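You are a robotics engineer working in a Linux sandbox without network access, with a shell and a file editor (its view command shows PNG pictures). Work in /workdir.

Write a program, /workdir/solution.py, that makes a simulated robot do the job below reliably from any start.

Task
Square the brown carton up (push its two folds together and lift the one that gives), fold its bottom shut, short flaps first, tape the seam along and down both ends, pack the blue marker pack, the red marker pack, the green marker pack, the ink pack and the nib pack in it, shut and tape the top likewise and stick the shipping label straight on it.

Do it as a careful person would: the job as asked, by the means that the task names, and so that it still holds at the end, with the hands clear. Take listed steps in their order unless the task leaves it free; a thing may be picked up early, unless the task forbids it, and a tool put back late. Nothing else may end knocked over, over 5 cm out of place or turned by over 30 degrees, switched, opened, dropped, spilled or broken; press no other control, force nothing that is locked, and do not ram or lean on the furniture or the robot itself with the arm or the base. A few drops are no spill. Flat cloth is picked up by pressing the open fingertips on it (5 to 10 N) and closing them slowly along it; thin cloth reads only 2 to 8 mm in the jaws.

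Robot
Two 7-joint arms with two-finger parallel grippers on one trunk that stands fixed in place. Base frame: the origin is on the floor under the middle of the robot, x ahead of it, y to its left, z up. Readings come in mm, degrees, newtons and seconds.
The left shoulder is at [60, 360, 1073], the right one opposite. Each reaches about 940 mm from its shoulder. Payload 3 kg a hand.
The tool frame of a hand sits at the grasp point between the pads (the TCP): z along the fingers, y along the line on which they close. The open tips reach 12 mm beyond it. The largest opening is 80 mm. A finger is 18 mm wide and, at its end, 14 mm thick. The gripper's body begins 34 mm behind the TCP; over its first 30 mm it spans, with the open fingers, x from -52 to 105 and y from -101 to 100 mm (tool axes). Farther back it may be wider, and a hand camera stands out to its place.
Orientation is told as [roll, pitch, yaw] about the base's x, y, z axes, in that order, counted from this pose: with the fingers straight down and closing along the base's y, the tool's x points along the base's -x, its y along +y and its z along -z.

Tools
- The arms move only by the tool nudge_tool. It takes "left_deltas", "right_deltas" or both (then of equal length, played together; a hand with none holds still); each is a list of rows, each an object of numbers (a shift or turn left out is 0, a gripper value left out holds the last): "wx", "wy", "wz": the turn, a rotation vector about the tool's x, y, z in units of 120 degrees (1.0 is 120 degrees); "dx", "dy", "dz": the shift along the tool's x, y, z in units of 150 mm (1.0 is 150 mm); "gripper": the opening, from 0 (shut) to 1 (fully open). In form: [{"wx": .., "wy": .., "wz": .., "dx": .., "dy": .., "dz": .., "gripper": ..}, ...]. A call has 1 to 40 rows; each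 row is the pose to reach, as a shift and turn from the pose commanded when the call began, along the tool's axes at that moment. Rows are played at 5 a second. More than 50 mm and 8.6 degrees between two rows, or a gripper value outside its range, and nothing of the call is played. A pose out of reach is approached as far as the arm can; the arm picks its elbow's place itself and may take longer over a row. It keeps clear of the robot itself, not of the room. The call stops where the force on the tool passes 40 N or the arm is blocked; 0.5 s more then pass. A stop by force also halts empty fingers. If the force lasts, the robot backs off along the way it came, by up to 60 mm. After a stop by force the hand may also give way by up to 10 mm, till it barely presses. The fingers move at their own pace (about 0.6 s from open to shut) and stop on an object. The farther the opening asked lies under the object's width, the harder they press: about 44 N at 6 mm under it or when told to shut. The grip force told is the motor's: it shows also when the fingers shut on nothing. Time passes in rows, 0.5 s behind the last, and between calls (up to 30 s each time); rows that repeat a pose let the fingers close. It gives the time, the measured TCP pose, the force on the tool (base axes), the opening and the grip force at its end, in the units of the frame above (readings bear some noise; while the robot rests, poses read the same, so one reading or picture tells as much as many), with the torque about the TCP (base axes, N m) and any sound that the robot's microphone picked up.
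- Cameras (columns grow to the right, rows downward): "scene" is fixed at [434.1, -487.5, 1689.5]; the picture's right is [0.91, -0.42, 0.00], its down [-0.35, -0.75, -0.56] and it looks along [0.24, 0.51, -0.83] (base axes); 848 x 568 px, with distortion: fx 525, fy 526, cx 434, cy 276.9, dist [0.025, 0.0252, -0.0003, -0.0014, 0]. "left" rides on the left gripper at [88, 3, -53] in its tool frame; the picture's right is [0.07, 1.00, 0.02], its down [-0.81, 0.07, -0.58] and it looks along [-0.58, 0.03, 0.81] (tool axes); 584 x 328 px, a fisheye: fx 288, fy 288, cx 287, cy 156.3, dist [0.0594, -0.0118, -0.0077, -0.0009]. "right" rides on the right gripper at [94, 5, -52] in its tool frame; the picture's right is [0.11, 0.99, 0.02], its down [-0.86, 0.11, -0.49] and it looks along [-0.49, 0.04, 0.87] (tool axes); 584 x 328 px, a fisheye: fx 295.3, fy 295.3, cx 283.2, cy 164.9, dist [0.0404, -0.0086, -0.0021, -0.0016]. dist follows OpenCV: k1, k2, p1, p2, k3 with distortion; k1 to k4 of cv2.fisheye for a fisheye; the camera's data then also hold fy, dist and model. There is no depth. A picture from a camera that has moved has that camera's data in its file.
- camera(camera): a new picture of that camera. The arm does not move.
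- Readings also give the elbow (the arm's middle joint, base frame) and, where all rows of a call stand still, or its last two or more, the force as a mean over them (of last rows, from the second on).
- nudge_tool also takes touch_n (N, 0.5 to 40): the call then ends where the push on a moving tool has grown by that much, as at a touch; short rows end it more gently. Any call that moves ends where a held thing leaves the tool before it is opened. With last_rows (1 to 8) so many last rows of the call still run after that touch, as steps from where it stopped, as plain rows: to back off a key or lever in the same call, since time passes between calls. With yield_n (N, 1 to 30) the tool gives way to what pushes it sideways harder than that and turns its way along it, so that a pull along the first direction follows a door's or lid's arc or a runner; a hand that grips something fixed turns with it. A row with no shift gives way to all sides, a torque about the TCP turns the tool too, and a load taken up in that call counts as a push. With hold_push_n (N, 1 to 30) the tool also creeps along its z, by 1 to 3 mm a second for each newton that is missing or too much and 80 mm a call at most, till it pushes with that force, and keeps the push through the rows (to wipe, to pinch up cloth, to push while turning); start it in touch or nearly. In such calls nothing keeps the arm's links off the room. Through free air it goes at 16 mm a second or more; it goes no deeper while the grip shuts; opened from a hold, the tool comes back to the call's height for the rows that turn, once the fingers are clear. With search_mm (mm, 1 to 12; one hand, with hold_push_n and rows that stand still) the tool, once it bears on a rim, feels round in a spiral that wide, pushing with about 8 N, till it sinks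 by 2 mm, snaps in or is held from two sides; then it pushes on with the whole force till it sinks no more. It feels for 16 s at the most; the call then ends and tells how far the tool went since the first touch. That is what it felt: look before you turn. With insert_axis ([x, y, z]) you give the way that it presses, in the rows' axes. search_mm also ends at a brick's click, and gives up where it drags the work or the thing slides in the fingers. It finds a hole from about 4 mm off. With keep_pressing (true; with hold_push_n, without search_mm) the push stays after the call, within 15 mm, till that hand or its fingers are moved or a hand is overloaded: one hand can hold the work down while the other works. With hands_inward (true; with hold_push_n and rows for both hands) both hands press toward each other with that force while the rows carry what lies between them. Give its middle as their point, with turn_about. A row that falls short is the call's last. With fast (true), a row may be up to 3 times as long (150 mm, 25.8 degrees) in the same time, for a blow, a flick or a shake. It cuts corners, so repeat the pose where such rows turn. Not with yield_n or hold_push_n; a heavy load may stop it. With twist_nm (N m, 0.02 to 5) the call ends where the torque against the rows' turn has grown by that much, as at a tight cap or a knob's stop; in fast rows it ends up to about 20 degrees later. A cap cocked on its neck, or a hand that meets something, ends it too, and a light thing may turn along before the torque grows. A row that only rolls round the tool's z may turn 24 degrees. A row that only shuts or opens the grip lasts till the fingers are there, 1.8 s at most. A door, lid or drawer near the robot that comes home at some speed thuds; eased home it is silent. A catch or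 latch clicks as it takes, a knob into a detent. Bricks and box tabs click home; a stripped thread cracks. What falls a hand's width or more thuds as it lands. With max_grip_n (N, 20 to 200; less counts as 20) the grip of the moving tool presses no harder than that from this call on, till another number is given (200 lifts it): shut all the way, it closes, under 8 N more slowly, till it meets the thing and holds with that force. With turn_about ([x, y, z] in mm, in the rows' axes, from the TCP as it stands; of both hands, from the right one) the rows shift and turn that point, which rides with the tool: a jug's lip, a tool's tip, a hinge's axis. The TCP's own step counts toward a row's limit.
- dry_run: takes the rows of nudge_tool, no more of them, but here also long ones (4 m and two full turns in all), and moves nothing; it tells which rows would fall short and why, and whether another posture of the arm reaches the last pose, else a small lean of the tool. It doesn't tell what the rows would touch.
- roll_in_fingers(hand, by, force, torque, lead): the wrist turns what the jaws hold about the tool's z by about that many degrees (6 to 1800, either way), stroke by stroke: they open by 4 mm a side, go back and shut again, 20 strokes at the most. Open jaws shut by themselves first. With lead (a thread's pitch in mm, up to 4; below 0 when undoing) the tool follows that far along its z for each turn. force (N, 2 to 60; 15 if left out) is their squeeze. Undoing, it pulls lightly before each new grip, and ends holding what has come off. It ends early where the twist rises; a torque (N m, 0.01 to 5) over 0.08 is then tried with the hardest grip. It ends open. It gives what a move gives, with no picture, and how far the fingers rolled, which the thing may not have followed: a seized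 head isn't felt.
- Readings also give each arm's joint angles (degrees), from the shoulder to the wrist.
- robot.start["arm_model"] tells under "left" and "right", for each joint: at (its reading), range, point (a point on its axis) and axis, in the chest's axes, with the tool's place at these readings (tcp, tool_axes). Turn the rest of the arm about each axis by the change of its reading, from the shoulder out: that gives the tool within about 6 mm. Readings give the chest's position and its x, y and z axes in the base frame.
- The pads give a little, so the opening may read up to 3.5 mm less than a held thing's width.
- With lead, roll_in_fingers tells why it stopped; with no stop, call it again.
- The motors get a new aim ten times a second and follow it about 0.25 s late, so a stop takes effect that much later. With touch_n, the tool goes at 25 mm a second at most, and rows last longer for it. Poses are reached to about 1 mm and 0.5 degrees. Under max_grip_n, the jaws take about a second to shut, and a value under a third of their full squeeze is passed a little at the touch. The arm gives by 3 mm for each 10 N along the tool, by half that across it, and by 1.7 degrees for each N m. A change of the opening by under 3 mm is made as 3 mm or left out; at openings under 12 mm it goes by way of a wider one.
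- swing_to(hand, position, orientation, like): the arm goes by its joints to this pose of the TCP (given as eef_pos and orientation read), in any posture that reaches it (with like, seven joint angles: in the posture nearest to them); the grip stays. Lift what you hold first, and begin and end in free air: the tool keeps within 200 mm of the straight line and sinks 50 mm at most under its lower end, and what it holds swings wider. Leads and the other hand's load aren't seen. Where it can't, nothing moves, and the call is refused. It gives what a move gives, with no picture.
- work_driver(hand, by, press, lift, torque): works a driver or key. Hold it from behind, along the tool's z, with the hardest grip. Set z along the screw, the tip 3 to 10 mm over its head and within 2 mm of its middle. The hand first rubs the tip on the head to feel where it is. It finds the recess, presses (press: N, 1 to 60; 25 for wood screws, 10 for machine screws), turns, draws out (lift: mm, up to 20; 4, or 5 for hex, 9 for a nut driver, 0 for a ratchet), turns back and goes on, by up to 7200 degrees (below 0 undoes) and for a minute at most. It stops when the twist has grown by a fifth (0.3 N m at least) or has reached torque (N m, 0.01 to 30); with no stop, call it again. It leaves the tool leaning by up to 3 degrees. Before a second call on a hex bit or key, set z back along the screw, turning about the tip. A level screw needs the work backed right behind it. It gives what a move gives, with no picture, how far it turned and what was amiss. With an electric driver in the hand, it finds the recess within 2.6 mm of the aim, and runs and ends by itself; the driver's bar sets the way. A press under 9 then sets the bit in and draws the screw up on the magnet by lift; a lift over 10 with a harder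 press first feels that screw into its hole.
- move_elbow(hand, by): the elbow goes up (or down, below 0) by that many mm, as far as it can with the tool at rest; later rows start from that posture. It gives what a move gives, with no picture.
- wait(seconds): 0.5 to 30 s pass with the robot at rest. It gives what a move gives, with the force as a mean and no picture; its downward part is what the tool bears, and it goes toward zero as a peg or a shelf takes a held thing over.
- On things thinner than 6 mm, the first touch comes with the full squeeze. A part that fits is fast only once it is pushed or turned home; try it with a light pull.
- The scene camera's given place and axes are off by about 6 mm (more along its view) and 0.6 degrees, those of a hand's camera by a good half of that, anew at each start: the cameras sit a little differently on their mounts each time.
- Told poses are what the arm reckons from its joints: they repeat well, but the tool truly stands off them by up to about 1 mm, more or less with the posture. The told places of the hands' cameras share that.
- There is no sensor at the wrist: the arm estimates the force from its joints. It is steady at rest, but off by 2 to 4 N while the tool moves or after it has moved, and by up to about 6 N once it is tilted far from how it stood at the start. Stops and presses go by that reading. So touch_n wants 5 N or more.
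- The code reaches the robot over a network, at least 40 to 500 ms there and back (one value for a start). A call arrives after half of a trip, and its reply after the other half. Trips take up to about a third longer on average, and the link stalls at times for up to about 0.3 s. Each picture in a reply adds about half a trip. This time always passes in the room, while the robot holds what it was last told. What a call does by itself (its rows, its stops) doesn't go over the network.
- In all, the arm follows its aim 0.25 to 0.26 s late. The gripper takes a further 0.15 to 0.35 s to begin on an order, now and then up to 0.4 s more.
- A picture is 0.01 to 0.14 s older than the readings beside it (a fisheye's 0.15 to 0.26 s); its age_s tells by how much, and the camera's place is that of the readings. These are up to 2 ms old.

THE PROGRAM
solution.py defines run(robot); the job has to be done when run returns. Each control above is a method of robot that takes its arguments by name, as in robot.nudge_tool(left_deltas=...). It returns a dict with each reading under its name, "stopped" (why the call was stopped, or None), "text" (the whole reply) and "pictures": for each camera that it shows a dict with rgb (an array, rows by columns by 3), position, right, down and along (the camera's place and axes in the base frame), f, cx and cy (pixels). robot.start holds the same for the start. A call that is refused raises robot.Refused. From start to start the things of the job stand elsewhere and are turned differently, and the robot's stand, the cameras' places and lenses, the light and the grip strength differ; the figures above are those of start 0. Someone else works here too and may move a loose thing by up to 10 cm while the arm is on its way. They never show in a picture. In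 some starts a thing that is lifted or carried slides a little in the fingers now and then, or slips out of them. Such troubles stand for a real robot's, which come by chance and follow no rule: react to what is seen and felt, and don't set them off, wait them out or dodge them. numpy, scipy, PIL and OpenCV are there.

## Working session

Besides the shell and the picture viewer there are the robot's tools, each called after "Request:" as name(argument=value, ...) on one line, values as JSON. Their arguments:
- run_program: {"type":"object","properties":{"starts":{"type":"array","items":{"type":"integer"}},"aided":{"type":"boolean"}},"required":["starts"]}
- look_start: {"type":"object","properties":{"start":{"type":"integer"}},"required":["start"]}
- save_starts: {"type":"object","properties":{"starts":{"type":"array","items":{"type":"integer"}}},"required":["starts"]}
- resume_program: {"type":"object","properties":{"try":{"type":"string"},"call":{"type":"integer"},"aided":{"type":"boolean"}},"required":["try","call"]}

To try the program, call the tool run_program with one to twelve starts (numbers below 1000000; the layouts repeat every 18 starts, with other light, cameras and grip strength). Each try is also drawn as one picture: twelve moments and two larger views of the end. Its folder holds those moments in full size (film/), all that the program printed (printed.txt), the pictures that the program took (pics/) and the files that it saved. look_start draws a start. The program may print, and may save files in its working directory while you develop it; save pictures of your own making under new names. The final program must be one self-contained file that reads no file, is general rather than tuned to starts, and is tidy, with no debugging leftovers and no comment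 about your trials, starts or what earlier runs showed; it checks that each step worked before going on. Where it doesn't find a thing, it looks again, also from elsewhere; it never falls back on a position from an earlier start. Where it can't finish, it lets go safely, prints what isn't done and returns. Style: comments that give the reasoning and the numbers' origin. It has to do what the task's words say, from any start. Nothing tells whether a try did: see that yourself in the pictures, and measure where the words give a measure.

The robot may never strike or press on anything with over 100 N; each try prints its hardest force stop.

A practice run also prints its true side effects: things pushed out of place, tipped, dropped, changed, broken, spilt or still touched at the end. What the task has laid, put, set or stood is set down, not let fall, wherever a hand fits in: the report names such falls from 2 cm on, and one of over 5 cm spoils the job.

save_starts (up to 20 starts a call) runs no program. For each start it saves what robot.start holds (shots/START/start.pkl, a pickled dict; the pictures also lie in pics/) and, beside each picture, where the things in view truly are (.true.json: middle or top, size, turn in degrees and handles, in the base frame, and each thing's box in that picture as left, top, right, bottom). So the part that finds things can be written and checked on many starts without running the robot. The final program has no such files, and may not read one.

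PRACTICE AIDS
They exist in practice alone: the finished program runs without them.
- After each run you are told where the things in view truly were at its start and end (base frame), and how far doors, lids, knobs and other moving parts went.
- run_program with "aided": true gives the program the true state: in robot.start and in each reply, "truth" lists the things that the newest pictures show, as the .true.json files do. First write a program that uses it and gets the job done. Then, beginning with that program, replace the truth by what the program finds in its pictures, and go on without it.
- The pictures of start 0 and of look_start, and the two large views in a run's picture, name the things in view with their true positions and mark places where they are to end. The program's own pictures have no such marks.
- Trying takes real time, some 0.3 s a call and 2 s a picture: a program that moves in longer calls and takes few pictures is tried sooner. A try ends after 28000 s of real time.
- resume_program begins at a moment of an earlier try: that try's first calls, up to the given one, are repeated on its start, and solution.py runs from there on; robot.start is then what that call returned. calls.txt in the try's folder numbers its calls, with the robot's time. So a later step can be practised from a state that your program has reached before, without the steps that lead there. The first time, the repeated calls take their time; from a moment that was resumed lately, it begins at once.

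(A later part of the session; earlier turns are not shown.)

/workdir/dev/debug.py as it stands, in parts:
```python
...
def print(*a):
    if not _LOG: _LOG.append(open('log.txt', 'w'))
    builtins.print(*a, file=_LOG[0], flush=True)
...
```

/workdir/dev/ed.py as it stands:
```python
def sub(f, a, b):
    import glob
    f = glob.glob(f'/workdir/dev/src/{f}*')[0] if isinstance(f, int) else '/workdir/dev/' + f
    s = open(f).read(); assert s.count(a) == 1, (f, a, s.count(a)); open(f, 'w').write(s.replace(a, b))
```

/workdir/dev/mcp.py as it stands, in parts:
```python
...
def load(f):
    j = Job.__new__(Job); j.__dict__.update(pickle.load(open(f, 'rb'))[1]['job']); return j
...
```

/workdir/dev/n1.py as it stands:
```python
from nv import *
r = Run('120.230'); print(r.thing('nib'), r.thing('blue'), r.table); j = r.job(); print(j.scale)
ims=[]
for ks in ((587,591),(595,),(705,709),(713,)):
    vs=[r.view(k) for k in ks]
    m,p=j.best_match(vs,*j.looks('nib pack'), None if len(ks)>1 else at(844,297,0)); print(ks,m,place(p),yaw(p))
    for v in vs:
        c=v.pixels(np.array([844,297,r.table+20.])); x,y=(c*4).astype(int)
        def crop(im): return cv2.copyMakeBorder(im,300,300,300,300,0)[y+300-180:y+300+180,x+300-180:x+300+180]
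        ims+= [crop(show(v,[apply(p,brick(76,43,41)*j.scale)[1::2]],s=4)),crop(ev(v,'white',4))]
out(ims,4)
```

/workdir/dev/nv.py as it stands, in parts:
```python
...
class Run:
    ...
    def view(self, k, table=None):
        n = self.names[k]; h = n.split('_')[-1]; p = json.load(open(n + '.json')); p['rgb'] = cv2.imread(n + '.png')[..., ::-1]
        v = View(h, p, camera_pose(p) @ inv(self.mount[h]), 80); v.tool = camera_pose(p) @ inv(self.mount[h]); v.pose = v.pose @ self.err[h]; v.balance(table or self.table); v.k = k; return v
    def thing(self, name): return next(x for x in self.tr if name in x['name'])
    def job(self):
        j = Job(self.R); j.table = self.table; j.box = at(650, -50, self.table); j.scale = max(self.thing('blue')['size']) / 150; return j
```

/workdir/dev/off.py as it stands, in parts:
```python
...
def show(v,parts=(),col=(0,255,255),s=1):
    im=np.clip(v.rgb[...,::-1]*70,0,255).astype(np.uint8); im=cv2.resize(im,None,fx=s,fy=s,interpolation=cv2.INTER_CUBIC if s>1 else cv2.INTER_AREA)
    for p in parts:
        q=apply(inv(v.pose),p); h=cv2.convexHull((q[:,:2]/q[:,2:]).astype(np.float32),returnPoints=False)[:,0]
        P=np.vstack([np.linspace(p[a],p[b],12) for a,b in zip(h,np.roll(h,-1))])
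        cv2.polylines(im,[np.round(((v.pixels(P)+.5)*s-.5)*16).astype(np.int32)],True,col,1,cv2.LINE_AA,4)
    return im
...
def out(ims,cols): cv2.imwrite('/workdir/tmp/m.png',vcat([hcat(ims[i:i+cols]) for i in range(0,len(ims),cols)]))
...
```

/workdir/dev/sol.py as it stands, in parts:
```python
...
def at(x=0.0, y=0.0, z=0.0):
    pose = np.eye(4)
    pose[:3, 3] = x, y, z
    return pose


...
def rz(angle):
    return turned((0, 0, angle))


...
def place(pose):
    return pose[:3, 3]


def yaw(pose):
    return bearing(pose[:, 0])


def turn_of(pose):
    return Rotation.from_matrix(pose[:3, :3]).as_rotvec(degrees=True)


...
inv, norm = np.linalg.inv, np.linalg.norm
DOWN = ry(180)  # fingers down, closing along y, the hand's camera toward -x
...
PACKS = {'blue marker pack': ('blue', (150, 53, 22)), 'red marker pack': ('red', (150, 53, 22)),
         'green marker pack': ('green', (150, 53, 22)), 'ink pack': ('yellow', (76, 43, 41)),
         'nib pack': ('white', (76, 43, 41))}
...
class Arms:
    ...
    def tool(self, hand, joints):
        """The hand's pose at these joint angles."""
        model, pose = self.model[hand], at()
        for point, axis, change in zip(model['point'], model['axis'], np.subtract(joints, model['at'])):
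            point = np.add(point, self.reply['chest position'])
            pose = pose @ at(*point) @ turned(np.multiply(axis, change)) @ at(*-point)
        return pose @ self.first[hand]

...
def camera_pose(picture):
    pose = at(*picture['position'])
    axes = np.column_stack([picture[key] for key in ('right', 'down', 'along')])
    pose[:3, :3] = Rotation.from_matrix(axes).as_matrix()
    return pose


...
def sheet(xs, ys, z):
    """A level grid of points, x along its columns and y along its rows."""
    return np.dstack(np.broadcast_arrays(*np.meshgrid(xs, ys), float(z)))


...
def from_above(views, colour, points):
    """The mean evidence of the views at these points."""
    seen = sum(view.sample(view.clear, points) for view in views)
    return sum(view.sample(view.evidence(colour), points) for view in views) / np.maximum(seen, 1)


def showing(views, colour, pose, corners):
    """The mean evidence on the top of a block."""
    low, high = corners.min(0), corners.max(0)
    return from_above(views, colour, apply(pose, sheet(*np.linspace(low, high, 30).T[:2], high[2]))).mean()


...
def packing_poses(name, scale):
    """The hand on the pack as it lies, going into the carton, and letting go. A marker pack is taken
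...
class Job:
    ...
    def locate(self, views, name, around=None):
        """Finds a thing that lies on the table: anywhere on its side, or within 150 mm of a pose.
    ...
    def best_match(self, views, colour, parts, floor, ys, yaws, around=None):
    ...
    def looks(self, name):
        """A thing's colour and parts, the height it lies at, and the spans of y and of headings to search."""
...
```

View /workdir/tmp/m.png

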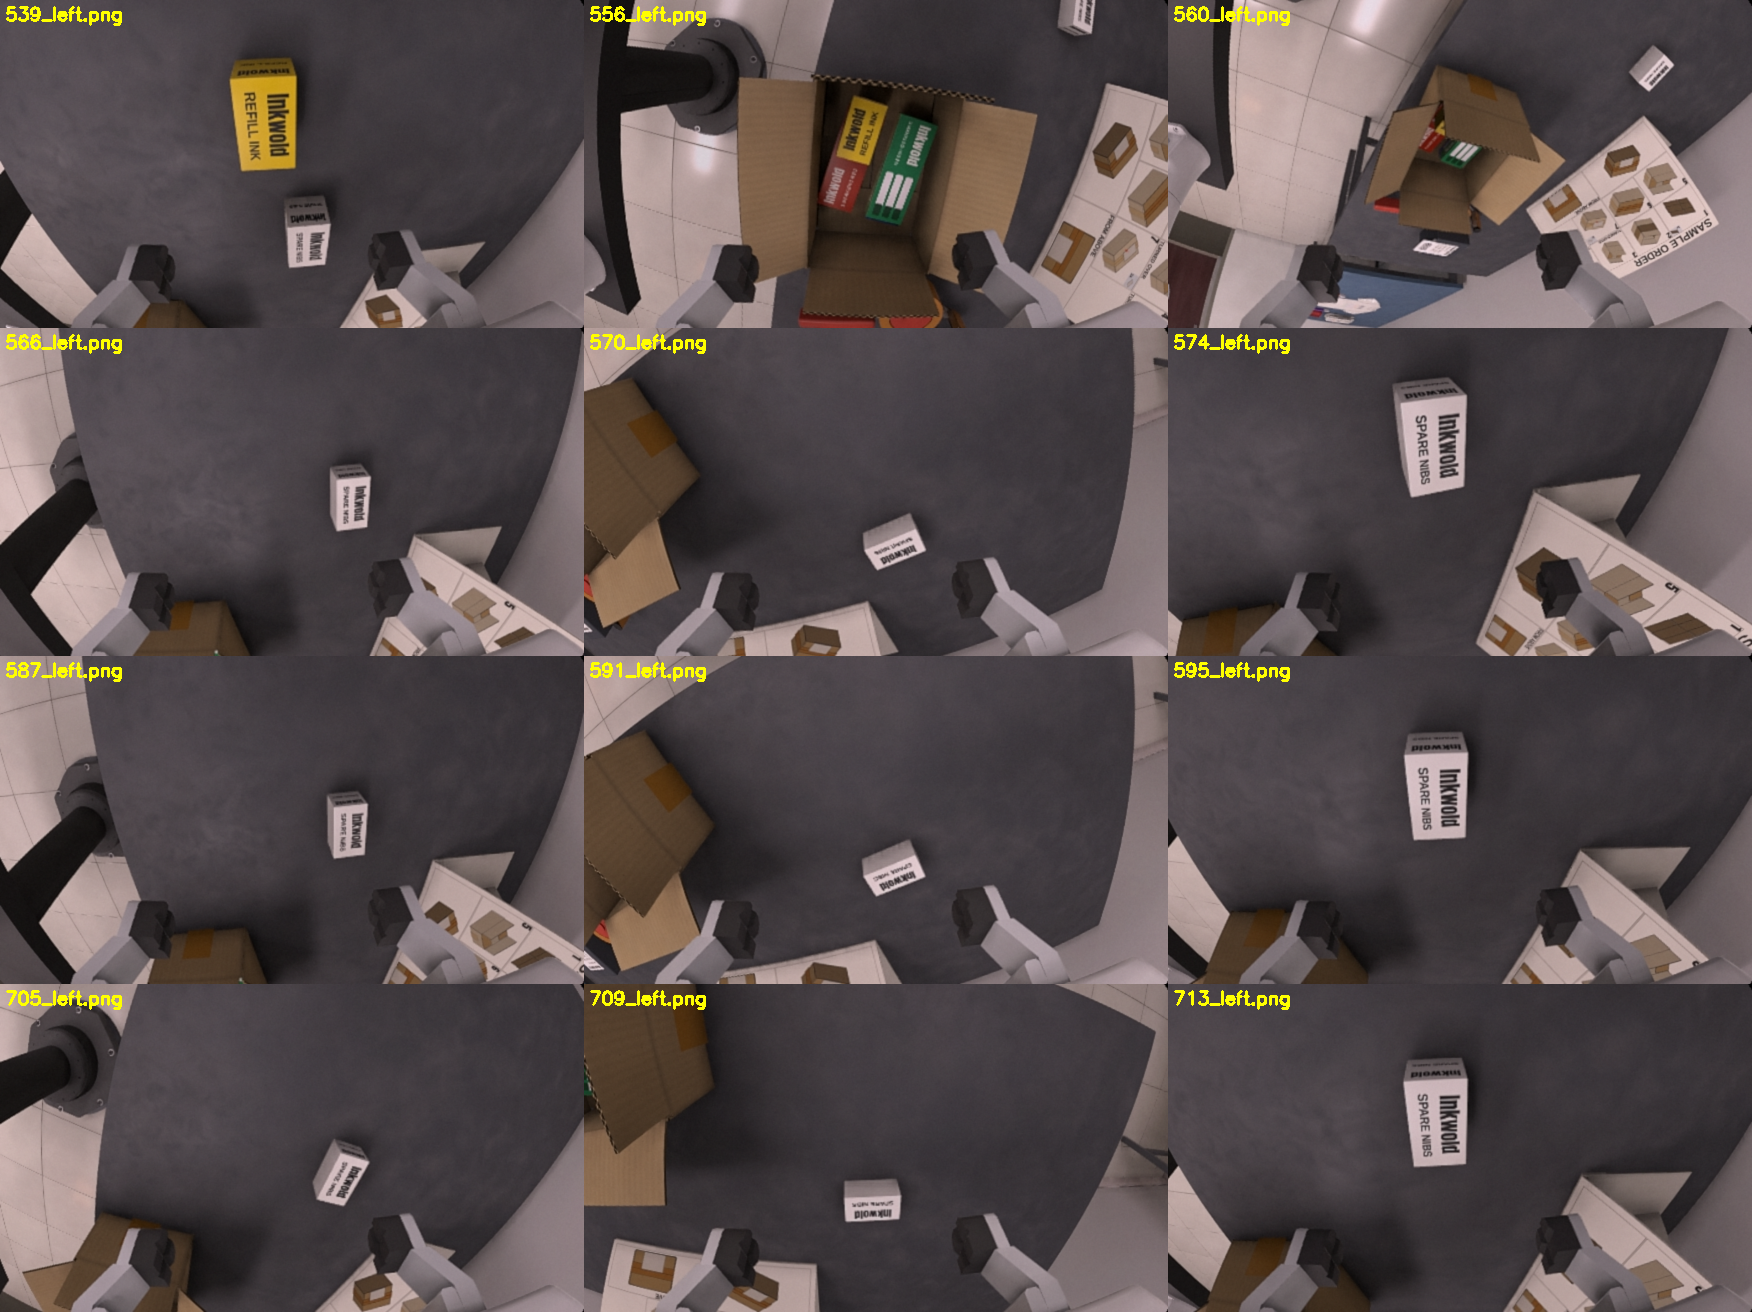

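```bash
cd /workdir/dev; python3 - <<'EOF'
import json
for c in ('scene','left','right'):
    t=json.load(open(f'/workdir/shots/230/pics/000_{c}.true.json')); t=t['things'] if isinstance(t,dict) else t
    for x in t: print(c,{k:v for k,v in x.items() if k!='box'})
EOF
ls ../runs/120_start230; cat ../runs/120_start230/printed.txt
```

```text
scene {'name': 'brown carton', 'centre': [678.0, 77.0, 734.0], 'size': [220.0, 101.0, 4.0], 'yaw': -78.0, 'tilt': 0, 'foot_top_z': [732.0, 735.0]}
scene {'name': 'marker pack', 'centre': [602.0, 330.0, 742.0], 'size': [142.0, 50.0, 21.0], 'yaw': -88.0, 'tilt': 0, 'foot_top_z': [732.0, 753.0]}
scene {'name': 'brown carton inside', 'top': [634.0, 68.0, 810.0], 'size': [208.0, 138.0], 'yaw': -78.0}
scene {'name': 'marker pack', 'centre': [686.0, 343.0, 742.0], 'size': [142.0, 50.0, 21.0], 'yaw': -101.0, 'tilt': 0, 'foot_top_z': [732.0, 753.0]}
scene {'name': 'marker pack', 'centre': [770.0, 336.0, 742.0], 'size': [142.0, 50.0, 21.0], 'yaw': -88.0, 'tilt': 0, 'foot_top_z': [732.0, 753.0]}
scene {'name': 'ink pack', 'centre': [886.0, 407.0, 751.0], 'size': [72.0, 40.0, 38.0], 'yaw': -91.0, 'tilt': 0, 'foot_top_z': [732.0, 770.0]}
scene {'name': 'nib pack', 'centre': [883.0, 297.0, 751.0], 'size': [72.0, 40.0, 38.0], 'yaw': -86.0, 'tilt': 0, 'foot_top_z': [732.0, 770.0]}
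scene {'name': 'shipping label', 'centre': [789.0, -407.0, 807.0], 'size': [76.0, 114.0, 0.0], 'yaw': -91.0, 'tilt': 0, 'foot_top_z': [806.0, 808.0]}
scene {'name': 'brown carton back bottom flap', 'centre': [622.0, -88.0, 743.0], 'handles': [[600.0, -129.0, 743.0]], 'moves': 'turns', 'axis': [0.21, -0.98, 0.0], 'pivot': [659.0, -80.0, 743.0], 'now': 0.0, 'shut_open': [90.0, 0.0]}
scene {'name': 'brown carton right bottom flap', 'centre': [633.0, -121.0, 736.0], 'handles': [[599.0, -104.0, 735.0]], 'moves': 'turns', 'axis': [-0.21, 0.98, -0.03], 'pivot': [670.0, -114.0, 736.0], 'now': -0.0, 'shut_open': [90.0, 0.0]}
scene {'name': 'brown carton front bottom flap', 'centre': [591.0, 59.0, 734.0], 'handles': [[554.0, 88.0, 734.0]], 'moves': 'turns', 'axis': [-0.21, 0.98, 0.0], 'pivot': [628.0, 67.0, 734.0], 'now': 0.0, 'shut_open': [90.0, 0.0]}
scene {'name': 'brown carton left bottom flap', 'centre': [587.0, 94.0, 740.0], 'handles': [[563.0, 64.0, 741.0]], 'moves': 'turns', 'axis': [0.21, -0.98, 0.03], 'pivot': [625.0, 102.0, 740.0], 'now': 0.0, 'shut_open': [90.0, 0.0]}
scene {'name': 'brown carton back wall', 'centre': [709.0, -69.0, 743.0], 'moves': 'turns', 'axis': [-0.98, -0.21, 0.0], 'pivot': [732.0, -177.0, 741.0], 'now': 178.0, 'shut_open': [90.0, 0.0]}
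scene {'name': 'brown carton right wall', 'centre': [716.0, -104.0, 736.0], 'moves': 'turns', 'axis': [-0.98, -0.21, 0.0], 'pivot': [700.0, -30.0, 735.0], 'now': 2.0, 'shut_open': [90.0, 0.0]}
scene {'name': 'brown carton left wall', 'centre': [670.0, 112.0, 740.0], 'moves': 'turns', 'axis': [-0.98, -0.21, 0.0], 'pivot': [686.0, 38.0, 741.0], 'now': 2.0, 'shut_open': [90.0, 0.0]}
scene {'name': 'brown carton left top flap', 'centre': [754.0, 129.0, 740.0], 'handles': [[783.0, 135.0, 740.0]], 'moves': 'turns', 'axis': [-0.21, 0.98, -0.03], 'pivot': [716.0, 121.0, 740.0], 'now': 0.0, 'shut_open': [90.0, 0.0]}
left {'name': 'brown carton', 'centre': [678.0, 77.0, 734.0], 'size': [220.0, 101.0, 4.0], 'yaw': -78.0, 'tilt': 0, 'foot_top_z': [732.0, 735.0]}
left {'name': 'marker pack', 'centre': [602.0, 330.0, 742.0], 'size': [142.0, 50.0, 21.0], 'yaw': -88.0, 'tilt': 0, 'foot_top_z': [732.0, 753.0]}
left {'name': 'brown carton inside', 'top': [634.0, 68.0, 810.0], 'size': [208.0, 138.0], 'yaw': -78.0}
left {'name': 'marker pack', 'centre': [686.0, 343.0, 742.0], 'size': [142.0, 50.0, 21.0], 'yaw': -101.0, 'tilt': 0, 'foot_top_z': [732.0, 753.0]}
left {'name': 'marker pack', 'centre': [770.0, 336.0, 742.0], 'size': [142.0, 50.0, 21.0], 'yaw': -88.0, 'tilt': 0, 'foot_top_z': [732.0, 753.0]}
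left {'name': 'ink pack', 'centre': [886.0, 407.0, 751.0], 'size': [72.0, 40.0, 38.0], 'yaw': -91.0, 'tilt': 0, 'foot_top_z': [732.0, 770.0]}
left {'name': 'nib pack', 'centre': [883.0, 297.0, 751.0], 'size': [72.0, 40.0, 38.0], 'yaw': -86.0, 'tilt': 0, 'foot_top_z': [732.0, 770.0]}
left {'name': 'shipping label', 'centre': [789.0, -407.0, 807.0], 'size': [76.0, 114.0, 0.0], 'yaw': -91.0, 'tilt': 0, 'foot_top_z': [806.0, 808.0]}
left {'name': 'brown carton back bottom flap', 'centre': [622.0, -88.0, 743.0], 'handles': [[600.0, -129.0, 743.0]], 'moves': 'turns', 'axis': [0.21, -0.98, 0.0], 'pivot': [659.0, -80.0, 743.0], 'now': 0.0, 'shut_open': [90.0, 0.0]}
left {'name': 'brown carton right bottom flap', 'centre': [633.0, -121.0, 736.0], 'handles': [[599.0, -104.0, 735.0]], 'moves': 'turns', 'axis': [-0.21, 0.98, -0.03], 'pivot': [670.0, -114.0, 736.0], 'now': -0.0, 'shut_open': [90.0, 0.0]}
left {'name': 'brown carton front bottom flap', 'centre': [591.0, 59.0, 734.0], 'handles': [[554.0, 88.0, 734.0]], 'moves': 'turns', 'axis': [-0.21, 0.98, 0.0], 'pivot': [628.0, 67.0, 734.0], 'now': 0.0, 'shut_open': [90.0, 0.0]}
left {'name': 'brown carton left bottom flap', 'centre': [587.0, 94.0, 740.0], 'handles': [[563.0, 64.0, 741.0]], 'moves': 'turns', 'axis': [0.21, -0.98, 0.03], 'pivot': [625.0, 102.0, 740.0], 'now': 0.0, 'shut_open': [90.0, 0.0]}
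left {'name': 'brown carton back wall', 'centre': [709.0, -69.0, 743.0], 'moves': 'turns', 'axis': [-0.98, -0.21, 0.0], 'pivot': [732.0, -177.0, 741.0], 'now': 178.0, 'shut_open': [90.0, 0.0]}
left {'name': 'brown carton right wall', 'centre': [716.0, -104.0, 736.0], 'moves': 'turns', 'axis': [-0.98, -0.21, 0.0], 'pivot': [700.0, -30.0, 735.0], 'now': 2.0, 'shut_open': [90.0, 0.0]}
left {'name': 'brown carton left wall', 'centre': [670.0, 112.0, 740.0], 'moves': 'turns', 'axis': [-0.98, -0.21, 0.0], 'pivot': [686.0, 38.0, 741.0], 'now': 2.0, 'shut_open': [90.0, 0.0]}
left {'name': 'brown carton left top flap', 'centre': [754.0, 129.0, 740.0], 'handles': [[783.0, 135.0, 740.0]], 'moves': 'turns', 'axis': [-0.21, 0.98, -0.03], 'pivot': [716.0, 121.0, 740.0], 'now': 0.0, 'shut_open': [90.0, 0.0]}
right {'name': 'brown carton', 'centre': [678.0, 77.0, 734.0], 'size': [220.0, 101.0, 4.0], 'yaw': -78.0, 'tilt': 0, 'foot_top_z': [732.0, 735.0]}
right {'name': 'marker pack', 'centre': [602.0, 330.0, 742.0], 'size': [142.0, 50.0, 21.0], 'yaw': -88.0, 'tilt': 0, 'foot_top_z': [732.0, 753.0]}
right {'name': 'brown carton inside', 'top': [634.0, 68.0, 810.0], 'size': [208.0, 138.0], 'yaw': -78.0}
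right {'name': 'marker pack', 'centre': [686.0, 343.0, 742.0], 'size': [142.0, 50.0, 21.0], 'yaw': -101.0, 'tilt': 0, 'foot_top_z': [732.0, 753.0]}
right {'name': 'marker pack', 'centre': [770.0, 336.0, 742.0], 'size': [142.0, 50.0, 21.0], 'yaw': -88.0, 'tilt': 0, 'foot_top_z': [732.0, 753.0]}
right {'name': 'ink pack', 'centre': [886.0, 407.0, 751.0], 'size': [72.0, 40.0, 38.0], 'yaw': -91.0, 'tilt': 0, 'foot_top_z': [732.0, 770.0]}
right {'name': 'nib pack', 'centre': [883.0, 297.0, 751.0], 'size': [72.0, 40.0, 38.0], 'yaw': -86.0, 'tilt': 0, 'foot_top_z': [732.0, 770.0]}
right {'name': 'shipping label', 'centre': [789.0, -407.0, 807.0], 'size': [76.0, 114.0, 0.0], 'yaw': -91.0, 'tilt': 0, 'foot_top_z': [806.0, 808.0]}
right {'name': 'brown carton back bottom flap', 'centre': [622.0, -88.0, 743.0], 'handles': [[600.0, -129.0, 743.0]], 'moves': 'turns', 'axis': [0.21, -0.98, 0.0], 'pivot': [659.0, -80.0, 743.0], 'now': 0.0, 'shut_open': [90.0, 0.0]}
right {'name': 'brown carton right bottom flap', 'centre': [633.0, -121.0, 736.0], 'handles': [[599.0, -104.0, 735.0]], 'moves': 'turns', 'axis': [-0.21, 0.98, -0.03], 'pivot': [670.0, -114.0, 736.0], 'now': -0.0, 'shut_open': [90.0, 0.0]}
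right {'name': 'brown carton front bottom flap', 'centre': [591.0, 59.0, 734.0], 'handles': [[554.0, 88.0, 734.0]], 'moves': 'turns', 'axis': [-0.21, 0.98, 0.0], 'pivot': [628.0, 67.0, 734.0], 'now': 0.0, 'shut_open': [90.0, 0.0]}
right {'name': 'brown carton left bottom flap', 'centre': [587.0, 94.0, 740.0], 'handles': [[563.0, 64.0, 741.0]], 'moves': 'turns', 'axis': [0.21, -0.98, 0.03], 'pivot': [625.0, 102.0, 740.0], 'now': 0.0, 'shut_open': [90.0, 0.0]}
right {'name': 'brown carton back wall', 'centre': [709.0, -69.0, 743.0], 'moves': 'turns', 'axis': [-0.98, -0.21, 0.0], 'pivot': [732.0, -177.0, 741.0], 'now': 178.0, 'shut_open': [90.0, 0.0]}
right {'name': 'brown carton right wall', 'centre': [716.0, -104.0, 736.0], 'moves': 'turns', 'axis': [-0.98, -0.21, 0.0], 'pivot': [700.0, -30.0, 735.0], 'now': 2.0, 'shut_open': [90.0, 0.0]}
right {'name': 'brown carton left wall', 'centre': [670.0, 112.0, 740.0], 'moves': 'turns', 'axis': [-0.98, -0.21, 0.0], 'pivot': [686.0, 38.0, 741.0], 'now': 2.0, 'shut_open': [90.0, 0.0]}
right {'name': 'brown carton left top flap', 'centre': [754.0, 129.0, 740.0], 'handles': [[783.0, 135.0, 740.0]], 'moves': 'turns', 'axis': [-0.21, 0.98, -0.03], 'pivot': [716.0, 121.0, 740.0], 'now': 0.0, 'shut_open': [90.0, 0.0]}
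calls.txt
film
film.png
pics
printed.txt
solution.py
packing the ink pack: the fingers missed the ink pack
packing the nib pack: the nib pack has been moved
packing the nib pack: the nib pack has been moved
packing the nib pack: the nib pack has been moved
packing the nib pack: the nib pack has been moved
packing the nib pack: the nib pack has been moved
packing the nib pack: the nib pack has been moved
not done: packing the nib pack, folding the short top flaps, folding the long top flaps, turning the top seam to the robot, taping the top, sliding the tape gun to where it lay, laying the label on, pressing the label down, taking the hands away
```

```bash
cd /workdir/dev; sed -i "s/self.thing('blue')/self.thing('marker')/" nv.py; sed -i "s/r.thing('blue'), //" n1.py; python3 n1.py
```

```text
{'name': 'nib pack', 'centre': [883.0, 297.0, 751.0], 'size': [72.0, 40.0, 38.0], 'yaw': -86.0, 'tilt': 0, 'foot_top_z': [732.0, 770.0], 'box': [417, 222, 453, 256]} 732.0
0.9466666666666667
(587, 591) 0.9552720304320355 [843.  296.8 732. ] 93.71197877310412
(595,) 0.9401312055519079 [843.7 296.4 732. ] 93.64110450729052
(705, 709) 0.9388455834322003 [843.2 296.8 732. ] 93.72342548088373
(713,) 0.9359951635786924 [844.1 296.6 732. ] 93.78129158504895
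```

View /workdir/tmp/m.png

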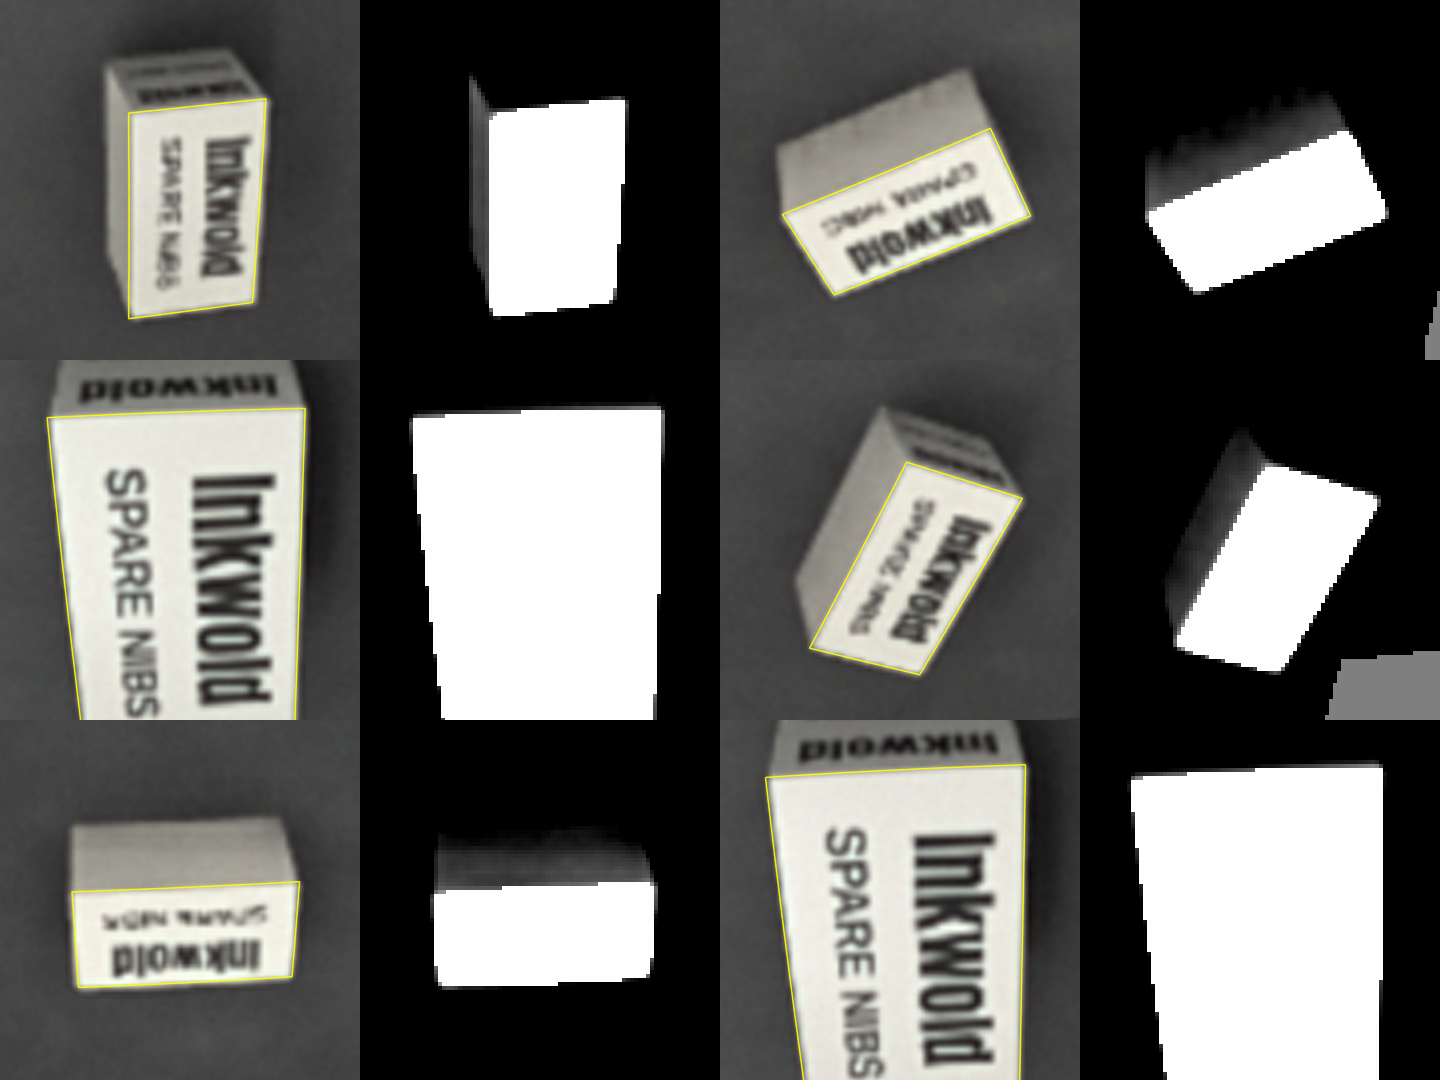

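```bash
cd /workdir/dev; cat > n2.py <<'EOF'
from nv import *
r = Run('120.230'); j = r.job()
print(sorted(r.names)[:14], {h:(place(e),turn_of(e)) for h,e in r.err.items()})
for k in (574,595,713):
    v=r.view(k); g=v.tool@at(z=110); pk=g@inv(packing_poses('nib pack',j.scale)[0]); print(k,place(g),place(pk),yaw(pk), turn_of(inv(DOWN)@rz(-yaw(pk))@g))
EOF
python3 n2.py; sed -n 555,600p ../runs/120_start230/calls.txt; sed -n 296,350p src/50_job.py
```

```text
[0, 5, 6, 11, 12, 18, 19, 24, 25, 30, 31, 36, 37, 42] {'left': (array([-1.3,  1.6, -0.3]), array([-0.1,  0.1, -0.2])), 'right': (array([3.6, 3.4, 5.4]), array([-0.4,  0. ,  0.4]))}
574 [881.6 297.1 770.4] [892.1 278.4 733.4] -86.26647352292947 [-13.8  -2.   -0.2]
595 [840.8 316.  772.6] [842.  298.2 733.7] -85.92243647579465 [ 0.1  0.2 -0. ]
713 [841.4 314.6 772. ] [842.6 296.6 733.2] -86.50208501861039 [-0.1 -0.  -0. ]
555 1134.4 s swing_to
556 1136.2 s nudge_tool
557 1136.5 s camera
558 1137.8 s nudge_tool
559 1140.5 s swing_to
560 1142.7 s nudge_tool
561 1143.0 s camera
562 1145.1 s nudge_tool
563 1146.7 s nudge_tool
564 1147.9 s nudge_tool
565 1151.5 s swing_to
566 1152.8 s nudge_tool
567 1154.8 s swing_to
568 1156.8 s swing_to
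569 1158.6 s nudge_tool
570 1158.9 s camera
571 1159.3 s camera
572 1162.2 s swing_to
573 1164.2 s nudge_tool
574 1166.8 s swing_to
575 1168.6 s nudge_tool
576 1168.9 s camera
577 1170.1 s nudge_tool
578 1172.9 s swing_to
579 1174.7 s nudge_tool
580 1175.1 s camera
581 1176.4 s nudge_tool
582 1179.4 s swing_to
583 1181.6 s nudge_tool
584 1181.9 s camera
585 1183.7 s nudge_tool
586 1185.3 s nudge_tool
587 1186.6 s nudge_tool
588 1190.2 s swing_to
589 1191.4 s nudge_tool
590 1193.7 s swing_to
591 1195.3 s swing_to
592 1197.9 s nudge_tool
593 1198.2 s camera
594 1198.7 s camera
595 1200.5 s swing_to
596 1201.7 s nudge_tool
597 1204.1 s swing_to
598 1205.9 s nudge_tool
599 1206.2 s camera
600 1207.4 s nudge_tool
    def square_up(self):
        """Pushes the two folds together and lifts the right one, whose wall then swings up."""
        for attempt in range(4):
            self.box = self.locate(self.watch(0), 'flat carton')
            if attempt == 3 or self.room_at_folds(self.box) > 10 - 3 * attempt:
                break
            self.make_room()
        arms = self.arms
        beside = {hand: self.box @ pose for hand, pose in squaring_poses(2, -16).items()}
        self.travel({hand: (at(z=170) @ beside[hand], 80) for hand in SIDE}, settle=3)
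        self.confirm('flat carton', *SIDE)
        arms.move({hand: (at(z=30) @ beside[hand], 80 * (hand == 'right')) for hand in SIDE}, step=25)
        arms.move(beside, step=8, settle=2)
        # The folds are only 7 mm thick, so each hand feels for the table by itself.
        felt = {}
        for hand in SIDE:
            arms.press(hand, DOWNWARD, 3, 20)
            felt[hand] = hand_points(arms.pose(hand), arms.gap(hand))[:, 2].min()
            arms.move({hand: at(z=felt[hand] - self.table) @ beside[hand]})
        flat = {hand: at(z=felt[hand] - self.table) @ self.box for hand in SIDE}
        self.table = np.mean(list(felt.values()))

        def lift(stages, hands=SIDE):
            ways = {hand: [flat[hand] @ squaring_poses(*stage)[hand] for stage in stages] for hand in hands}
            arms.move(ways, step=5, turn=3, settle=2)

        # 26 mm of overlap make about 23 N. The right fold then gives, and needs less the higher it gets.
        lift([(2, 26)])
        if min(norm(arms.lag(hand)) for hand in SIDE) < 4:
            raise Setback('the fingers missed the folds')
        lift([(4, 26, 1), (8, 23, 2), (14, 15, 3.5), (22, 10, 5), (32, 8, 5)])
        lift([(angle, 7, 5) for angle in range(40, 81, 10)] + [(88, 4, 11)])
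        # The walls spring back by 56 degrees, so the right hand bends them on to just short of their stop.
        arms.move({'left': self.box @ at(0, 130, 170) @ inv(self.box) @ arms.aim['left']})
        lift([(angle, 0, np.interp(angle, (100, 120), (11, 7))) for angle in range(93, 134, 8)], ['right'])
        lift([(angle, -4, -6) for angle in range(125, 60, -10)], ['right'])
        arms.move({'right': at(0, -10, 120) @ arms.aim['right']})
        self.box = self.box @ at(0, -50, self.table - place(self.box)[2])
        self.tallest = 2 * HALF_W + CARD
        self.find_tube()

    def find_tube(self):
        """Measures where the lying carton is, and tells how steeply its walls stand."""
        def shape(x, y, heading, angle):
            return [apply(slid(self.box, x, y, heading), lying_tube(angle))]

        (x, y, heading, angle), match = fit(self.watch(70), 'brown', shape,
                                            np.array([0, 0, 0, 75.0]), np.array([15, 15, 5, 10]))
        if match < 0.75 or not 60 < angle < 110:
            raise Setback('the carton does not lie open')
        self.box = slid(self.box, x, y, heading)
        return angle

    # -- standing up
```

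```bash
cd /workdir/dev; cat > n3.py <<'EOF'
from nv import *
r = Run('120.230'); j = r.job()
print([ (k,r.names[k].split('_')[-1]) for k in sorted(r.names) if k>555])
for table in (732,733.5,735,737):
  for scale in (0.92,0.947,0.97,1.0):
    j.table=table; j.scale=scale
    old=j.locate([r.view(587,table),r.view(591,table)],'nib pack')
    vs=[r.view(595,table)]; colour,parts,*_=j.looks('nib pack')
    m,new=j.best_match(vs,*j.looks('nib pack'),old); o=np.vstack(parts)
    print(table,scale,place(old),place(new),round(m,2),round(showing(vs,colour,new,o),2),round(showing(vs,colour,old,o),2))
EOF
python3 n3.py
```

```text
[(556, 'left'), (560, 'left'), (561, 'right'), (566, 'left'), (570, 'left'), (574, 'left'), (587, 'left'), (591, 'left'), (595, 'left'), (604, 'left'), (605, 'right'), (610, 'left'), (614, 'left'), (618, 'left'), (628, 'left'), (629, 'right'), (634, 'left'), (638, 'left'), (642, 'left'), (651, 'left'), (652, 'right'), (657, 'left'), (661, 'left'), (666, 'left'), (675, 'left'), (676, 'right'), (681, 'left'), (685, 'left'), (689, 'left'), (698, 'left'), (699, 'right'), (705, 'left'), (709, 'left'), (713, 'left')]
732 0.92 [843.5 296.6 732. ] [843.8 296.6 732. ] 0.99 0.98 0.97
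732 0.947 [843.2 296.8 732. ] [843.7 296.5 732. ] 0.94 0.82 0.84
732 0.97 [842.5 296.8 732. ] [843.6 296.5 732. ] 0.84 0.74 0.73
732 1.0 [841.6 296.2 732. ] [573.4 205.4 732. ] 0.98 0.95 0.61
733.5 0.92 [842.9 297.  733.5] [843.7 297.3 733.5] 0.99 0.96 0.93
733.5 0.947 [842.4 297.6 733.5] [572.5 205.6 733.5] 0.99 0.96 0.77
733.5 0.97 [841.6 297.8 733.5] [573.8 207.3 733.5] 0.99 0.95 0.69
733.5 1.0 [840.7 298.1 733.5] [575.1 205.  733.5] 0.99 0.96 0.56
735 0.92 [842.1 297.6 735. ] [843.7 298.2 735. ] 0.98 0.92 0.86
735 0.947 [841.4 297.7 735. ] [843.7 298.3 735. ] 0.88 0.76 0.73
735 0.97 [840.8 298.  735. ] [843.4 297.8 735. ] 0.78 0.66 0.62
735 1.0 [840.1 297.6 735. ] [843.  296.9 735. ] 0.68 0.55 0.51
737 0.92 [840.9 298.4 737. ] [843.5 299.1 737. ] 0.95 0.85 0.76
737 0.947 [840.3 298.7 737. ] [843.7 299.1 737. ] 0.84 0.73 0.65
737 0.97 [839.7 299.5 737. ] [843.3 298.4 737. ] 0.75 0.63 0.56
737 1.0 [838.8 298.4 737. ] [844.9 298.1 737. ] 0.64 0.51 0.43
```

```bash
cd /workdir/dev; cat > n4.py <<'EOF'
from nv import *
r = Run('120.230'); table=733.5
v=r.view(595,table); xs,ys=np.arange(842-270,842+270,3),np.arange(297-270,297+270,3)
plan=from_above([v],'white',sheet(xs,ys,table+39))
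im=cv2.copyMakeBorder(((plan+1)*127).astype(np.uint8),25,25,25,25,cv2.BORDER_REFLECT_101)
im=cv2.cvtColor(cv2.resize(im,None,fx=2,fy=2),cv2.COLOR_GRAY2BGR); cv2.rectangle(im,(50,50),(410,410),(0,255,255))
out([show(v),im],2)
EOF
python3 n4.py; cat > n5.py <<'EOF'
from nv import *
# positions of all packs in each look_twice pair
for name in sys.argv[1:]:
    run,col=name.split(':'); r=Run(run); j=r.job(); pk=next(p for p in PACKS if col in p)
    L=[k for k in sorted(r.names) if r.names[k].endswith('left') and k>200]
    P={k:camera_pose(json.load(open(r.names[k]+'.json')))@inv(r.mount['left']) for k in L}
    print(run,pk)
    for a,b in zip(L,L[1:]):
        if norm(turn_of(inv(rz(70)@P[a])@P[b]))<2:
            m,p=j.best_match([r.view(a),r.view(b)],*j.looks(pk)); print('  look',a,round(m,2),place(p)[:2],round(yaw(p)))
        elif place(P[a])[2]<r.table+165: print('     confirm',a,place(P[a]@at(z=110)))
EOF
for a in 120.230:ink 120.234:red 120.240:blue 117.219:ink 117.226:green; do python3 n5.py $a > ../tmp/n5_$a.txt & done; wait; for a in 120.230:ink 120.234:red 120.240:blue 117.219:ink 117.226:green; do head -24 ../tmp/n5_$a.txt; done
```

```text
120.230 ink pack
  look 347 0.98 [886.9 405. ] 90
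     confirm 355 [600.1 390.  754.1]
  look 383 0.98 [886.5 405. ] 90
     confirm 391 [675.7 283.8 753.8]
  look 418 0.99 [886.4 405.6] 89
     confirm 427 [773.4 275.1 753.7]
  look 454 0.99 [886.8 405.7] 89
     confirm 462 [886.  406.2 770.7]
  look 475 0.99 [849.4 405.4] 89
     confirm 483 [849.2 411.7 771.5]
  look 502 0.98 [915. 435.] 93
  look 510 0.99 [915.1 435. ] 93
     confirm 518 [914.5 435.8 766.3]
  look 531 0.99 [842.5 435.5] 92
     confirm 539 [841.9 442.  771.8]
  look 566 0.98 [ 794.4 -127.3] 168
     confirm 574 [881.6 297.1 770.4]
  look 587 0.97 [ 782.1 -152. ] 82
     confirm 595 [840.8 316.  772.6]
  look 610 0.71 [ 803.2 -207.4] 135
     confirm 618 [840.9 315.6 772.3]
  look 634 0.87 [ 833.7 -115.1] 60
     confirm 642 [841.2 315.2 771.9]
120.234 red marker pack
  look 347 0.98 [548.3 363. ] 87
     confirm 353 [659.  351.3 763.6]
  look 380 0.98 [548.2 362.5] 87
     confirm 387 [546.2 304.1 763.6]
  look 406 0.98 [630.5 356.8] 88
  look 412 0.98 [630.2 356.7] 88
     confirm 418 [633.  416.6 763.1]
  look 445 0.0 [1184.6  698.7] 29
     confirm 451 [742.2 348.3 763.1]
  look 478 0.0 [600. 702.] 93
     confirm 485 [798.8 441.6 781.5]
  look 512 0.0 [630.3 655.7] 79
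     confirm 518 [848.5 346.  781. ]
120.240 blue marker pack
  look 319 0.97 [611.4 305. ] 86
     confirm 326 [607.  243.3 766.2]
  look 345 0.97 [622.1 355.8] 86
     confirm 351 [617.7 293.3 765.8]
  look 378 0.0 [ 443.9 -194.4] 176
     confirm 385 [783.1 356.  766.5]
  look 412 0.0 [ 448.3 -186.7] 174
     confirm 418 [721.2 318.5 766.2]
  look 445 0.0 [422.8  15.8] 58
     confirm 452 [909.1 237.1 778.8]
  look 464 0.0 [ 477.7 -185.3] 177
     confirm 470 [836.1 242.5 784.8]
  look 497 0.0 [391.3  75.9] 59
     confirm 504 [859.4 394.3 786.1]
  look 516 0.0 [878.7  26.3] 101
     confirm 522 [837.4 412.9 784.7]
117.219 ink pack
  look 348 0.98 [866.3 399.4] 88
     confirm 354 [688.2 355.9 754.7]
  look 381 0.98 [866.  399.9] 88
     confirm 387 [797.5 454.5 754.4]
  look 415 0.98 [865.9 399.5] 87
     confirm 421 [600.5 377.3 754.6]
  look 448 0.98 [865.5 399.8] 88
     confirm 454 [864.9 400.  774.4]
  look 467 0.98 [846.5 399.5] 88
     confirm 473 [846.1 405.  772.8]
  look 492 0.99 [777.  432.6] 92
  look 498 0.99 [777.  432.6] 92
     confirm 504 [776.8 438.6 773.1]
  look 531 0.0 [998.2 305.5] 158
     confirm 537 [712.7 568.4 772.3]
117.226 green marker pack
  look 316 0.98 [844.5 227.3] 79
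     confirm 323 [649.3 333.4 754.1]
  look 350 0.98 [844.7 227.4] 79
     confirm 356 [743.7 313.4 754.1]
  look 384 0.98 [844.8 227.7] 79
     confirm 390 [853.9 281.6 754.2]
  look 403 0.98 [805.3 247.5] 79
     confirm 409 [817.7 313.6 754.5]
  look 428 0.98 [872.7 194.2] 79
  look 434 0.98 [873. 194.] 79
     confirm 440 [881.5 247.2 750.5]
  look 453 0.98 [814.6 254.3] 79
     confirm 459 [827.5 320.6 754. ]
  look 486 0.0 [685. 657.] 80
     confirm 492 [919.4 322.5 767. ]
  look 505 0.0 [1211.8  667.7] 17
     confirm 511 [835.4 307.6 774.3]
  look 538 0.0 [407.8 710.9] 93
     confirm 544 [885.3 466.7 772.4]
  look 557 0.0 [556. 691.] 170
     confirm 563 [828.7 461.8 774.7]
```

View /workdir/tmp/m.png

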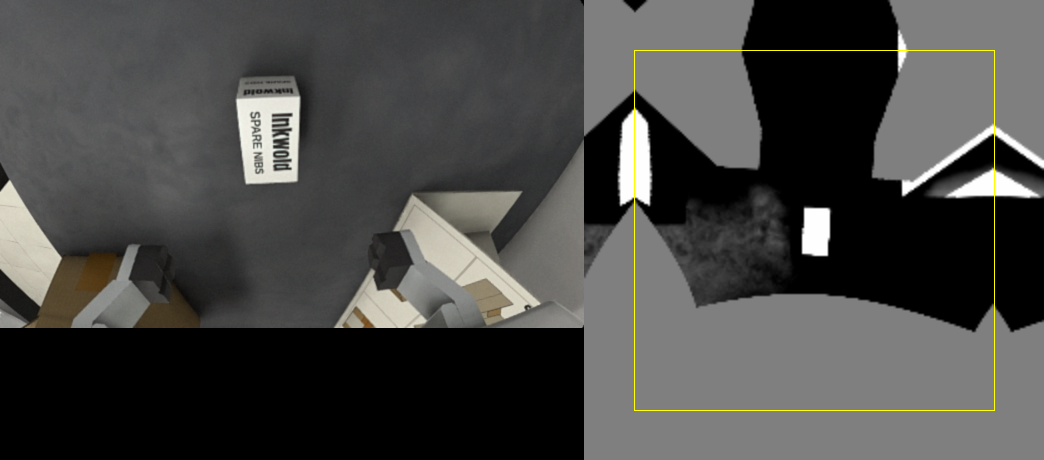

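```bash
cd /workdir/dev; python3 - <<'EOF'
from ed import sub
sub(30, '''    """Slides the thing's plan over the views. The best pose has the colour inside and none around.
    Returns that contrast (2 at best) and the pose as x, y, heading."""
    cell = 3
    xs, ys = np.arange(*xs, cell), np.arange(*ys, cell)
    plan = from_above(views, colour, sheet(xs, ys, floor + np.vstack(parts)[:, 2].mean()))
    half = int(norm(np.vstack(parts)[:, :2], axis=1).max() / cell) + 8
''', '''    """Slides the thing's plan over the views, its middle within the spans xs and ys. The best pose has the
    colour inside and none around. Returns that contrast (2 at best) and the pose as x, y, heading."""
    cell = 3
    half = int(norm(np.vstack(parts)[:, :2], axis=1).max() / cell) + 8
    # The plan reaches beyond the spans, or a large patch that they cut short could pass for the thing.
    xs, ys = (np.arange(low - half * cell, high + half * cell, cell) for low, high in (xs, ys))
    plan = from_above(views, colour, sheet(xs, ys, floor + np.vstack(parts)[:, 2].mean()))
''')
sub(30, '''        _, best, _, (column, row) = cv2.minMaxLoc(match)
        found.append((best, xs[column], ys[row], angle))
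''', '''        _, best, _, (column, row) = cv2.minMaxLoc(match[half:-half, half:-half])
        found.append((best, xs[half + column], ys[half + row], angle))
''')
sub(50, "((c - 270, c + 270) for c in place(around)[:2])", "((c - 150, c + 150) for c in place(around)[:2])")
EOF
cat build.py; python3 build.py; python3 smoke.py; cp final_run118.py ../solution.py; grep -n "locate(\|best_match(\|confirm(" src/50_job.py; nproc
```

```text
#!/usr/bin/env python3
"""build.py final | build.py [last=N] [from=RUN:STEP] [x=extra.py]"""
import sys, glob, pickle, base64, py_compile
o = dict(a.split('=') for a in sys.argv[1:] if '=' in a)
src = ''.join(open(f).read() for f in sorted(glob.glob('/workdir/dev/src/*.py')))
open('/workdir/dev/sol.py', 'w').write(src)
if 'final' not in sys.argv:
    res = None
    if 'from' in o:
        r, i = o['from'].split(':'); r, _, sn = r.partition('.'); d = glob.glob(f'/workdir/runs/{int(r):03d}_start{sn or chr(42)}')[0]
        n, st = pickle.load(open(f'{d}/state{i}.pkl', 'rb'))
        if 'model' not in st['arms']:
            import numpy as np
            s0 = pickle.load(open('/workdir/shots/6/start.pkl', 'rb')); st['arms']['model'] = s0['arm_model']; st['arms']['first'] = {}
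            for h in ('left', 'right'):
                T = np.diag([-1., 1, -1, 1]); T[:3, 3] = s0[h + '_eef_pos']; st['arms']['first'][h] = T
        res = (n, int(o.get('as', i)), base64.b64encode(pickle.dumps(st)).decode())
        print('resume', d.split('/')[-1], 'call', n)
    src += open('/workdir/dev/debug.py').read() + f"\nRESUME = {res!r}\nLAST = {o.get('last', 99)}\nSTOP = {o.get('stop', 0)}\n"
    if 'x' in o: src += open('/workdir/dev/' + o['x']).read()
open('/workdir/solution.py', 'w').write(src)
py_compile.compile('/workdir/solution.py', doraise=True)
== end call=634 t=0 real=19
168:                        self.where[name] = self.locate(views, name)
175:    def locate(self, views, name, around=None):
178:        match, pose = self.best_match(views, *self.looks(name), around)
189:            match, pose = self.best_match(views, 'red or brown', placed(rest, parts), *self.looks('tape gun')[2:])
192:    def best_match(self, views, colour, parts, floor, ys, yaws, around=None):
203:    def confirm(self, name, *hands):
207:        new, outline = self.locate(views, name, old), np.vstack(parts)
251:        flat = self.locate(views, 'flat carton')
258:        self.where = {name: self.locate(views, name) for name in (*PACKS, 'tape gun', 'label')}
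262:        pose, (colour, size) = self.locate(views, name), PACKS[name]
292:        self.confirm('flat carton', hand)
299:            self.box = self.locate(self.watch(0), 'flat carton')
306:        self.confirm('flat carton', *SIDE)
825:        self.confirm(name, 'left')
891:        if not self.in_box(self.locate(self.look_in(), name, self.box)):
902:        label = self.where['label'] = self.locate(self.look_twice('right', place(self.where['label']), 320), 'label')
2
```

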